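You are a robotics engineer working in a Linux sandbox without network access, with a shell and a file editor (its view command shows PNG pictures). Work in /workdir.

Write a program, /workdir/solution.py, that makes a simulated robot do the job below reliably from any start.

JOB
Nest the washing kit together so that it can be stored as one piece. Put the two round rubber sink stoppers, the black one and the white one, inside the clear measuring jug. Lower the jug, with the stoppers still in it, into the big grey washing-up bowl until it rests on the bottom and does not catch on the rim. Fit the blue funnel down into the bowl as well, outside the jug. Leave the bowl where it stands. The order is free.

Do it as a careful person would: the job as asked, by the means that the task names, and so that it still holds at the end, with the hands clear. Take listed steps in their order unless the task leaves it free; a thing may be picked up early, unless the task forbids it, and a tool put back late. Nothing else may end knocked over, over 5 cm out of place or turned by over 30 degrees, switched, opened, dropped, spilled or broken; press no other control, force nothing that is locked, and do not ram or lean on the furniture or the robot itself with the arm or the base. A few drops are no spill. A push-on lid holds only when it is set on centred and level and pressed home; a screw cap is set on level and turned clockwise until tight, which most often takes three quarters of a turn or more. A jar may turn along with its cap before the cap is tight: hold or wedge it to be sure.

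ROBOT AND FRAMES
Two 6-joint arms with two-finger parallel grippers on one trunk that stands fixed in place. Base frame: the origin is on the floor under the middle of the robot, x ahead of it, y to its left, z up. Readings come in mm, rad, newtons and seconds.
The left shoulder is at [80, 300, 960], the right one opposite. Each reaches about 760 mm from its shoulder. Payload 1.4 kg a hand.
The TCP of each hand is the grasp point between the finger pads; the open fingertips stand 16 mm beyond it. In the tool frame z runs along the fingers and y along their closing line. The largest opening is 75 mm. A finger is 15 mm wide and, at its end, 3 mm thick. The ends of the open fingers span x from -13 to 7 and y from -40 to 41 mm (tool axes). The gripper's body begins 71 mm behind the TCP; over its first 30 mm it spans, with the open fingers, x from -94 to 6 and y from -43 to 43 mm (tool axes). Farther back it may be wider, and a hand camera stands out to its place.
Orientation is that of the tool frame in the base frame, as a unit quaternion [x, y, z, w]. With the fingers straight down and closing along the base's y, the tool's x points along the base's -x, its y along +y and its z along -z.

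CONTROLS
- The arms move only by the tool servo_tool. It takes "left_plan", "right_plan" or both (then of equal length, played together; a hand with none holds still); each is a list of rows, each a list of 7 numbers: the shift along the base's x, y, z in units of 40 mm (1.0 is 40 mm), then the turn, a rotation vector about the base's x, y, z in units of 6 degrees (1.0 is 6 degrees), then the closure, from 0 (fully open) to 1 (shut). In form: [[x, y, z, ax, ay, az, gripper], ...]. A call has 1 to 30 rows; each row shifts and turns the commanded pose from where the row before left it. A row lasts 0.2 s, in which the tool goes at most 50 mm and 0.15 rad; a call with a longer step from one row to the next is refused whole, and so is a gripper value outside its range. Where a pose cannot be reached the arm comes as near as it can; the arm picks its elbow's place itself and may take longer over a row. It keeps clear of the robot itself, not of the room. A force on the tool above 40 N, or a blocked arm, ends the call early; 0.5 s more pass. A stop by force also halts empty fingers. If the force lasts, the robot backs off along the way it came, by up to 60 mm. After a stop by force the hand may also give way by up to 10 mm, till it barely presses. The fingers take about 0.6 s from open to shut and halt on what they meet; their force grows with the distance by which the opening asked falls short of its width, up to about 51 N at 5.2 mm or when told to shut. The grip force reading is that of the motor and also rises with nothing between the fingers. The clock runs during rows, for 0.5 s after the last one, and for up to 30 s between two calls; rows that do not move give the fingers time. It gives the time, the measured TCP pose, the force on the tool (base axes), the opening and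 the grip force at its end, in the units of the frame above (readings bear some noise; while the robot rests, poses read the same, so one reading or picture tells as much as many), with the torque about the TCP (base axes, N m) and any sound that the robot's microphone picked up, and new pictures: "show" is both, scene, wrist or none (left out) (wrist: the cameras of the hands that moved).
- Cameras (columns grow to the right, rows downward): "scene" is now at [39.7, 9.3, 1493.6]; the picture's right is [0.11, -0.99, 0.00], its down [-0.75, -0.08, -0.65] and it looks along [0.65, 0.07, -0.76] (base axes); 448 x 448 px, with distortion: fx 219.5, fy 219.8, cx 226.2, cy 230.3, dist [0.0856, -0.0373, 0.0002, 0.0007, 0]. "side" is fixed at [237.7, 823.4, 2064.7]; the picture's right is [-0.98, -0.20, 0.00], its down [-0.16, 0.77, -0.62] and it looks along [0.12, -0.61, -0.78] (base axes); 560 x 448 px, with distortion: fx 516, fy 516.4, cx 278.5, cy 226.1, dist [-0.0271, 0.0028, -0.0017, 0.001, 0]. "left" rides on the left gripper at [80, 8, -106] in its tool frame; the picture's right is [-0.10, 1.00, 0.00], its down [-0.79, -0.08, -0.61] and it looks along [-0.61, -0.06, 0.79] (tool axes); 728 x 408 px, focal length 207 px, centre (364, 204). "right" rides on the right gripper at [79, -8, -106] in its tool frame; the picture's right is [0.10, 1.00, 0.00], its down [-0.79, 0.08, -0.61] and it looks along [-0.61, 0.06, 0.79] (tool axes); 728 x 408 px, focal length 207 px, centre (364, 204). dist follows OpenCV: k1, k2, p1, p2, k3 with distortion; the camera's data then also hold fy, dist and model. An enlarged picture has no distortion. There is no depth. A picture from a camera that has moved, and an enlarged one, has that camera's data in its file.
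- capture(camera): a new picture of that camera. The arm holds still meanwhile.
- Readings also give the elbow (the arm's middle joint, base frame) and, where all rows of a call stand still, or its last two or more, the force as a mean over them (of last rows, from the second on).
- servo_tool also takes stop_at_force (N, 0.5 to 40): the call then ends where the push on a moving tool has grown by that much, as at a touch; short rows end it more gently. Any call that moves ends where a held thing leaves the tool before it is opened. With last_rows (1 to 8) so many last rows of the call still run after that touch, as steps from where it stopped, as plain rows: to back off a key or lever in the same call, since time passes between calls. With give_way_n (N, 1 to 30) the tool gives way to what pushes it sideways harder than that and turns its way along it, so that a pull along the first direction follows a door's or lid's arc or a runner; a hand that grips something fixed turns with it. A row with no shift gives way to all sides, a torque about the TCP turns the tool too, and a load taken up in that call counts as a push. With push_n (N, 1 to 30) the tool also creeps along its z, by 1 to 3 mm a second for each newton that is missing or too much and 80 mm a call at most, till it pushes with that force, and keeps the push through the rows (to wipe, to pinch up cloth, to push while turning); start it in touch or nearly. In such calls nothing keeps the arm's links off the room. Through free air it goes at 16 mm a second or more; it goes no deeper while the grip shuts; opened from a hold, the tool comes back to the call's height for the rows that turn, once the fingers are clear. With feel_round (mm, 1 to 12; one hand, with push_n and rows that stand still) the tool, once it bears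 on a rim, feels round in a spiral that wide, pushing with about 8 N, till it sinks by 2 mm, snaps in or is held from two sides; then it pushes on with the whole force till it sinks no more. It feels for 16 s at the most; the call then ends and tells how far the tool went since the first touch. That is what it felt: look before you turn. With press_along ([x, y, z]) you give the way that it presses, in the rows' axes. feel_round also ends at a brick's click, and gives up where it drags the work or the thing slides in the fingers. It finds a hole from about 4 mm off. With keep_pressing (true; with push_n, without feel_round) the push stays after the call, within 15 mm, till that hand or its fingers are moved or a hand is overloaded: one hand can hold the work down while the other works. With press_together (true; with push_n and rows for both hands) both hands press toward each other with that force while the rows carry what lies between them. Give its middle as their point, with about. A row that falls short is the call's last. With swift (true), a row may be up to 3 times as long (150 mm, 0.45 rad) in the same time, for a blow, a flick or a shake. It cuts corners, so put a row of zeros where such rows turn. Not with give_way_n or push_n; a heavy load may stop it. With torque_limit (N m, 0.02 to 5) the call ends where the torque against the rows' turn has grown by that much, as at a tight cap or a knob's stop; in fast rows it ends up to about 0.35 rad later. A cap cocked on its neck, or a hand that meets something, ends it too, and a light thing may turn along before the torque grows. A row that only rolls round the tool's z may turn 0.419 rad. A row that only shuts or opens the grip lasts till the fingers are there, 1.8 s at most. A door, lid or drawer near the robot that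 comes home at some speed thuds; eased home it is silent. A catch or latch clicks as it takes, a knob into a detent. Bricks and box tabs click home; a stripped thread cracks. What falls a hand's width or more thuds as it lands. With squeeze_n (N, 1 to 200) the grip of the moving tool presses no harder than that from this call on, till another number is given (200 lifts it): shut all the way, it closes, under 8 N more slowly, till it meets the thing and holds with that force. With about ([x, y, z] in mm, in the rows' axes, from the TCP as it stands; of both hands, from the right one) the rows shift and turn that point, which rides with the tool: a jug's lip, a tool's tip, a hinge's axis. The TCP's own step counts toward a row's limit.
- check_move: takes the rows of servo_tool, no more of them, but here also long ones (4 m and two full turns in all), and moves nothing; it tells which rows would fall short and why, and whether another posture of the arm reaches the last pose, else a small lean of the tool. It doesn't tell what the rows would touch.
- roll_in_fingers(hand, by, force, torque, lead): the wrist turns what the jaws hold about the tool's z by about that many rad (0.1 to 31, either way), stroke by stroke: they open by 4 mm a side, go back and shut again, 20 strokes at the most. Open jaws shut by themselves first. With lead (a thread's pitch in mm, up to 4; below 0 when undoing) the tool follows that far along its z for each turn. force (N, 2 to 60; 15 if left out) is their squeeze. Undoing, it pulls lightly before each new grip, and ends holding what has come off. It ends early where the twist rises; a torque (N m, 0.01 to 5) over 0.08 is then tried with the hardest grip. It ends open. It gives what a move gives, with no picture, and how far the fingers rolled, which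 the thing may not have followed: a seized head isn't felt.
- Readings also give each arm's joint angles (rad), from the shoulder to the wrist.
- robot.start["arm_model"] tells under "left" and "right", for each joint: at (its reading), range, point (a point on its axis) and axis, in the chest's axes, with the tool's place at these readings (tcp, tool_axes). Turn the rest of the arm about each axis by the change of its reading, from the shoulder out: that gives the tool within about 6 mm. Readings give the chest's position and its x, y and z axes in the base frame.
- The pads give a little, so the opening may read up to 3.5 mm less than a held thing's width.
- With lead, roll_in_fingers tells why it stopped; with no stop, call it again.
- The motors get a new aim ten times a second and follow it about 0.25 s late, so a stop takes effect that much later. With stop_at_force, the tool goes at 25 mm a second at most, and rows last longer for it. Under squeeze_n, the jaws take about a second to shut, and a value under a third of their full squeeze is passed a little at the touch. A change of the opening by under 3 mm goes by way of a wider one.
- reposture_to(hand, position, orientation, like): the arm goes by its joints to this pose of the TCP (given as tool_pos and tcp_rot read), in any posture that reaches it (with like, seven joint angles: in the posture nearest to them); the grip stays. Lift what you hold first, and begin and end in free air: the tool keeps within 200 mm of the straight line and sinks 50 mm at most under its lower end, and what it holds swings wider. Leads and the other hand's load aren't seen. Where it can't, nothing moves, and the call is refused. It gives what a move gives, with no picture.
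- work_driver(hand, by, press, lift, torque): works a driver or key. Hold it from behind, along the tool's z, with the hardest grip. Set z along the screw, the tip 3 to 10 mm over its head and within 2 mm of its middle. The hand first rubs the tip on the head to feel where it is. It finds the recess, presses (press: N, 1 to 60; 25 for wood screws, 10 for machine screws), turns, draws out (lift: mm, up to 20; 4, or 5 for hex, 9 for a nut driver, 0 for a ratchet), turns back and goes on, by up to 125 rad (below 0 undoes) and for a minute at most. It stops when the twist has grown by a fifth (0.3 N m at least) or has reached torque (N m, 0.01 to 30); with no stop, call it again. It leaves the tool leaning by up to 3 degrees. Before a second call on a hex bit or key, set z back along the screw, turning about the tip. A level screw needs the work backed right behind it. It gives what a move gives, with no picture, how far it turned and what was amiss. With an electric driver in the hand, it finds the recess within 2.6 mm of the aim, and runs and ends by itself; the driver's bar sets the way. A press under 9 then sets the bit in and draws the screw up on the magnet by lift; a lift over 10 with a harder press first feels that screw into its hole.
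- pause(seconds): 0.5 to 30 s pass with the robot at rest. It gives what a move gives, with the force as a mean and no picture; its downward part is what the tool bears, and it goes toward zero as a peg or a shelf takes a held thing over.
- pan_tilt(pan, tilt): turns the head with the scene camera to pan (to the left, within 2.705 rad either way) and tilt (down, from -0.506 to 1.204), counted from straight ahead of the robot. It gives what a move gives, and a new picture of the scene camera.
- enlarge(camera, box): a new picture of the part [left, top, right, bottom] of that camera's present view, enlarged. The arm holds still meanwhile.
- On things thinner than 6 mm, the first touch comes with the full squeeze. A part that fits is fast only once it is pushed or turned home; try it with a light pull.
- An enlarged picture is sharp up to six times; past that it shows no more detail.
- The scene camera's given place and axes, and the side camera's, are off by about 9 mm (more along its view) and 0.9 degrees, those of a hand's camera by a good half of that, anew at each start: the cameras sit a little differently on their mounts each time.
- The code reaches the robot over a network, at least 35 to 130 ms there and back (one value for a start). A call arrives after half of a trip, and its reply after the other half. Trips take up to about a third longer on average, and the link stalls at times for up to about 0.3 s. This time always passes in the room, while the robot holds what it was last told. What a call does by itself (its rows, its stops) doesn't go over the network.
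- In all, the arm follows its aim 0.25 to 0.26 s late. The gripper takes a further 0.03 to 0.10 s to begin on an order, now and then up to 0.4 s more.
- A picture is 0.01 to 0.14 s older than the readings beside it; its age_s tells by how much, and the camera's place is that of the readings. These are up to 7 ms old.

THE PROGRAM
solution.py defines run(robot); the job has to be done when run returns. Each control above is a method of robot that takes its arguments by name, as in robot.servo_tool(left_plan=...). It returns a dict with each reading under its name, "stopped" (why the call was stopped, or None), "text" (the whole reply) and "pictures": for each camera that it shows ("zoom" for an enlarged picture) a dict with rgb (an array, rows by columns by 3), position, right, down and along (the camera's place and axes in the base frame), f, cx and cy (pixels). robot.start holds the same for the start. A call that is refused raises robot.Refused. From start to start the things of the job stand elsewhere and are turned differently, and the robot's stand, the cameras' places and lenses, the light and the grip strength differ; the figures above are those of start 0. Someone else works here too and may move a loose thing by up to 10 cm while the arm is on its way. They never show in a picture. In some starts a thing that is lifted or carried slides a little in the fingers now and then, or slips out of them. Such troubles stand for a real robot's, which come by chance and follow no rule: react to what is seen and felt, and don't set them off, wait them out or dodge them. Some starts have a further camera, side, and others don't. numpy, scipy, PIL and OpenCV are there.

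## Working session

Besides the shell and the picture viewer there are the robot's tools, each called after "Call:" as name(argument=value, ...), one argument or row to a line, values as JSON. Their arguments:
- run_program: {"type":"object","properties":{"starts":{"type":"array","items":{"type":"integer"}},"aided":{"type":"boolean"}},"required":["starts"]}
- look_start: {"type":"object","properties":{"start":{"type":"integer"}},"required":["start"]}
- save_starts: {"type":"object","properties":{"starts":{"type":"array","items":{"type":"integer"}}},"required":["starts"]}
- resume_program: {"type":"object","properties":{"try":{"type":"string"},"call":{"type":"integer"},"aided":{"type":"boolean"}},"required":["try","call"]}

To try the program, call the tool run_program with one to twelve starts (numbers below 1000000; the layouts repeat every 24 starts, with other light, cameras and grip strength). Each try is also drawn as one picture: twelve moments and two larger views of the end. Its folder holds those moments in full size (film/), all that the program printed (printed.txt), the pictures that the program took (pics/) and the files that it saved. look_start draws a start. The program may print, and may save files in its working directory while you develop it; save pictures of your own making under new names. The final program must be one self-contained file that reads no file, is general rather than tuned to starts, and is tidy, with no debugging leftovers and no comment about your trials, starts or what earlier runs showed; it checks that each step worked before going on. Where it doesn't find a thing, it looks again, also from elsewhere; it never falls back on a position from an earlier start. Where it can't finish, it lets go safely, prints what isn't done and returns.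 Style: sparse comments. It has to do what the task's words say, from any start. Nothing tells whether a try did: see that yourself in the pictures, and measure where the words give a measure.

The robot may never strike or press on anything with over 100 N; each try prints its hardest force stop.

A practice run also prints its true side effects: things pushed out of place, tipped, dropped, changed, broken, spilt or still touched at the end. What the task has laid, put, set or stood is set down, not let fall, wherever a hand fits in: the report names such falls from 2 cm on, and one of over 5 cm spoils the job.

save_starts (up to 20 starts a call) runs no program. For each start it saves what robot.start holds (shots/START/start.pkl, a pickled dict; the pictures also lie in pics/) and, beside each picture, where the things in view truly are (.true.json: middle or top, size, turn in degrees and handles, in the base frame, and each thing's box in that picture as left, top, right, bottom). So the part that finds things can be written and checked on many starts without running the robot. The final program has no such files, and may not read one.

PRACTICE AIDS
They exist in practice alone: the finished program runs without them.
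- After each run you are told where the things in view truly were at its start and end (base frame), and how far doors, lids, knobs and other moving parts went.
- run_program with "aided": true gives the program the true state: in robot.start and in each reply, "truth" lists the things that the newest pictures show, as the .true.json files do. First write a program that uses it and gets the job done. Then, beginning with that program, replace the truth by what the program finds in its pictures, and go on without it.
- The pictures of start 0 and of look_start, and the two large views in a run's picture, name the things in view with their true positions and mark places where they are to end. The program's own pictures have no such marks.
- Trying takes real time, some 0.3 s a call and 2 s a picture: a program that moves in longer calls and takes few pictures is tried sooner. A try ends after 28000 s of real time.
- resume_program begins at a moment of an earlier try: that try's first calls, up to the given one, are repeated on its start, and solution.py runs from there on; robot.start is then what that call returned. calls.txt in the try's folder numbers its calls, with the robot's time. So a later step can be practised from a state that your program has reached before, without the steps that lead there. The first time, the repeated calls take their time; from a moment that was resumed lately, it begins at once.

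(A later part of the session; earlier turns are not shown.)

View /workdir/dev/v.png

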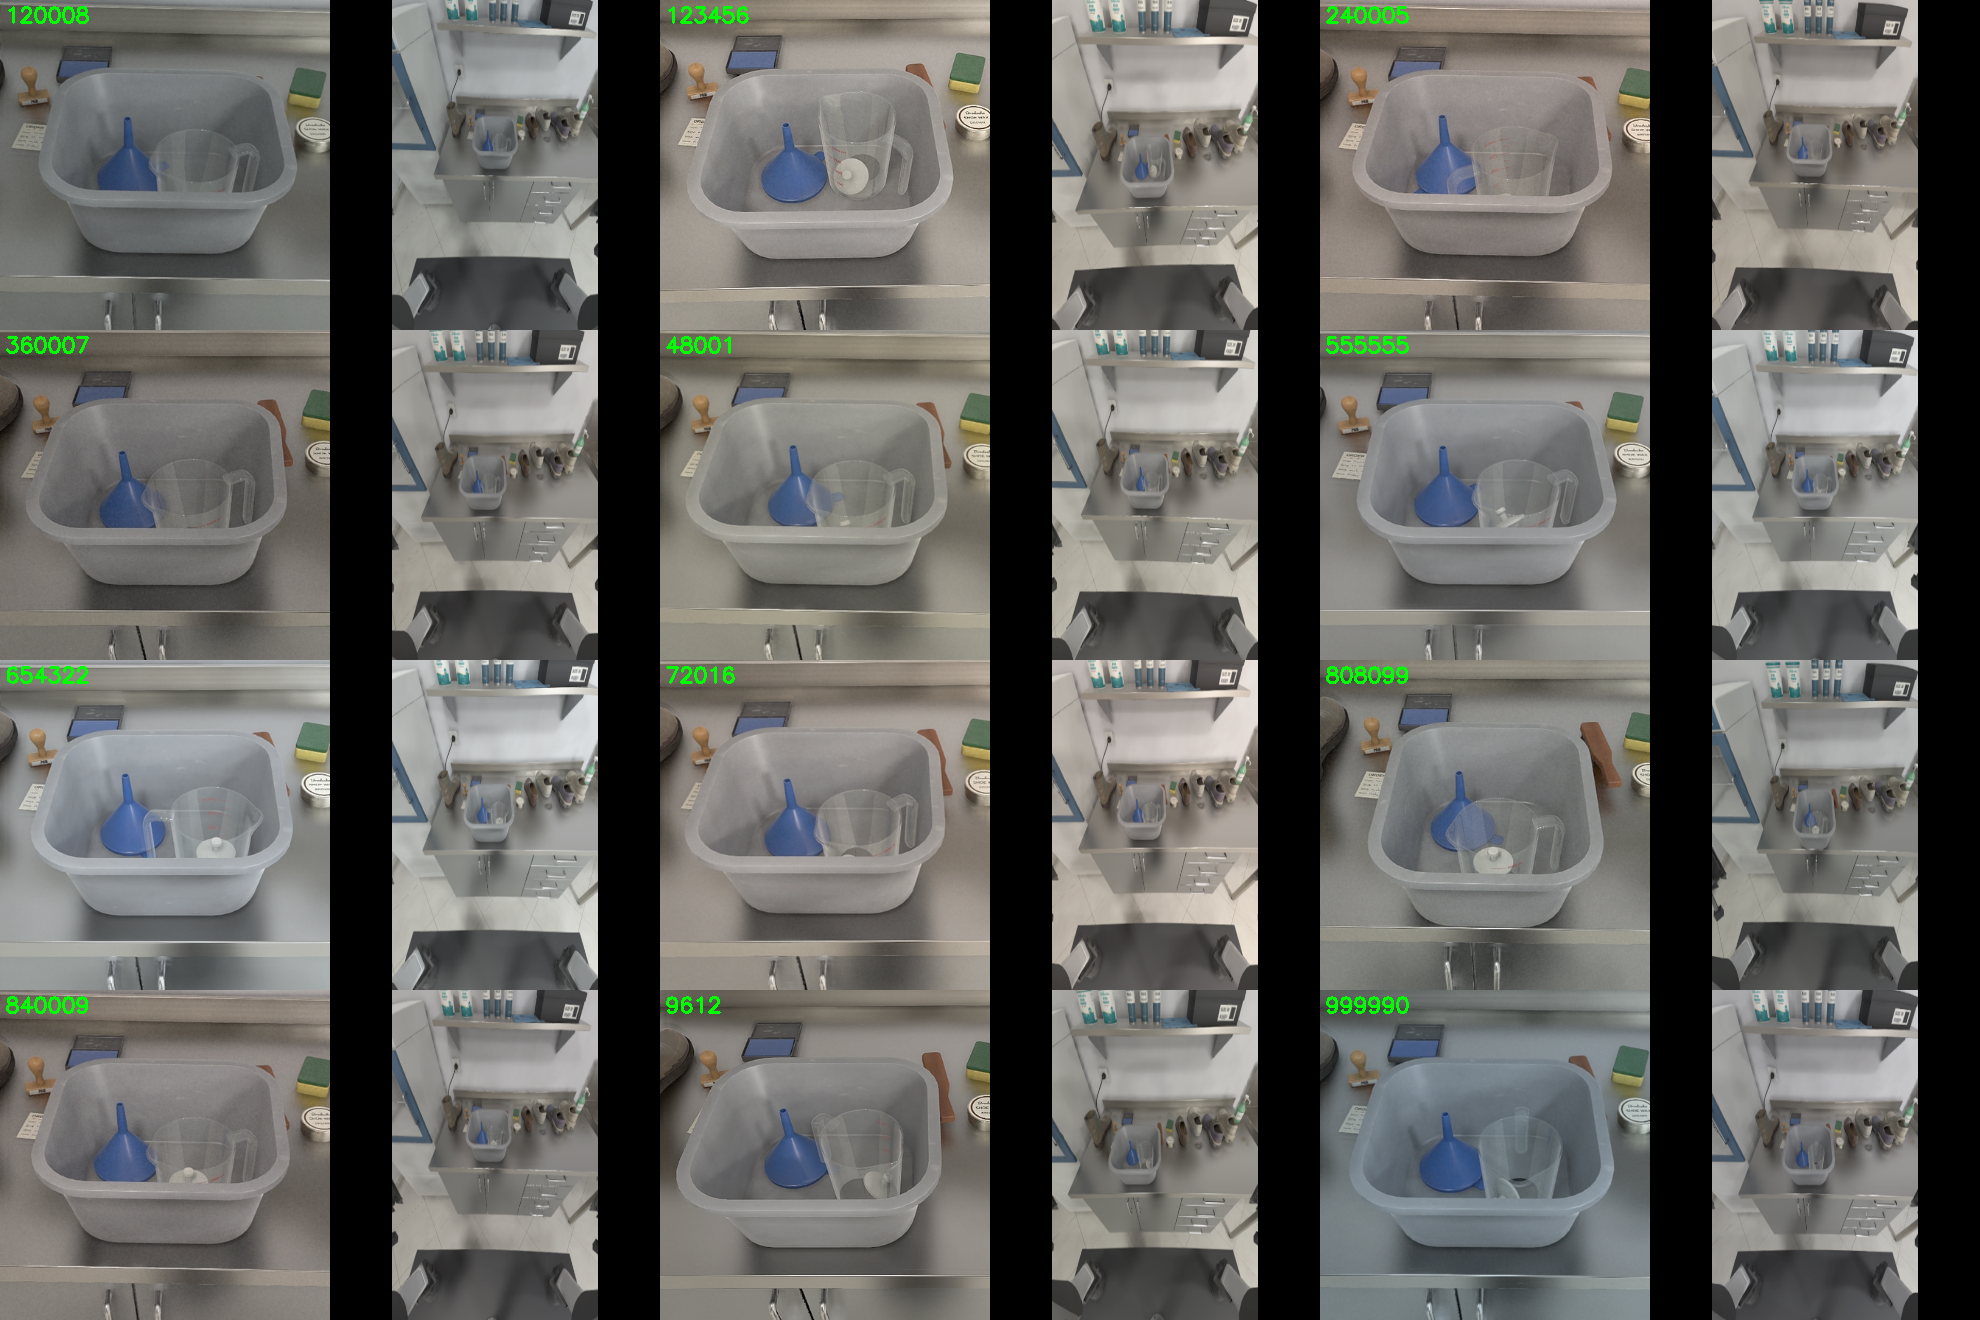

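```bash
cd /workdir && cmp solution.py dev/main.py && echo same && python3 -m py_compile solution.py && wc -l solution.py && grep -n "open(\|truth\|pickle\|imwrite\|\.save(" solution.py; ls runs | tail -15
```

```text
same
1317 solution.py
017_start577215
017_start600022
017_start960023
018_start120008
018_start123456
018_start240005
018_start360007
018_start48001
018_start555555
018_start654322
018_start72016
018_start808099
018_start840009
018_start9612
018_start999990
```

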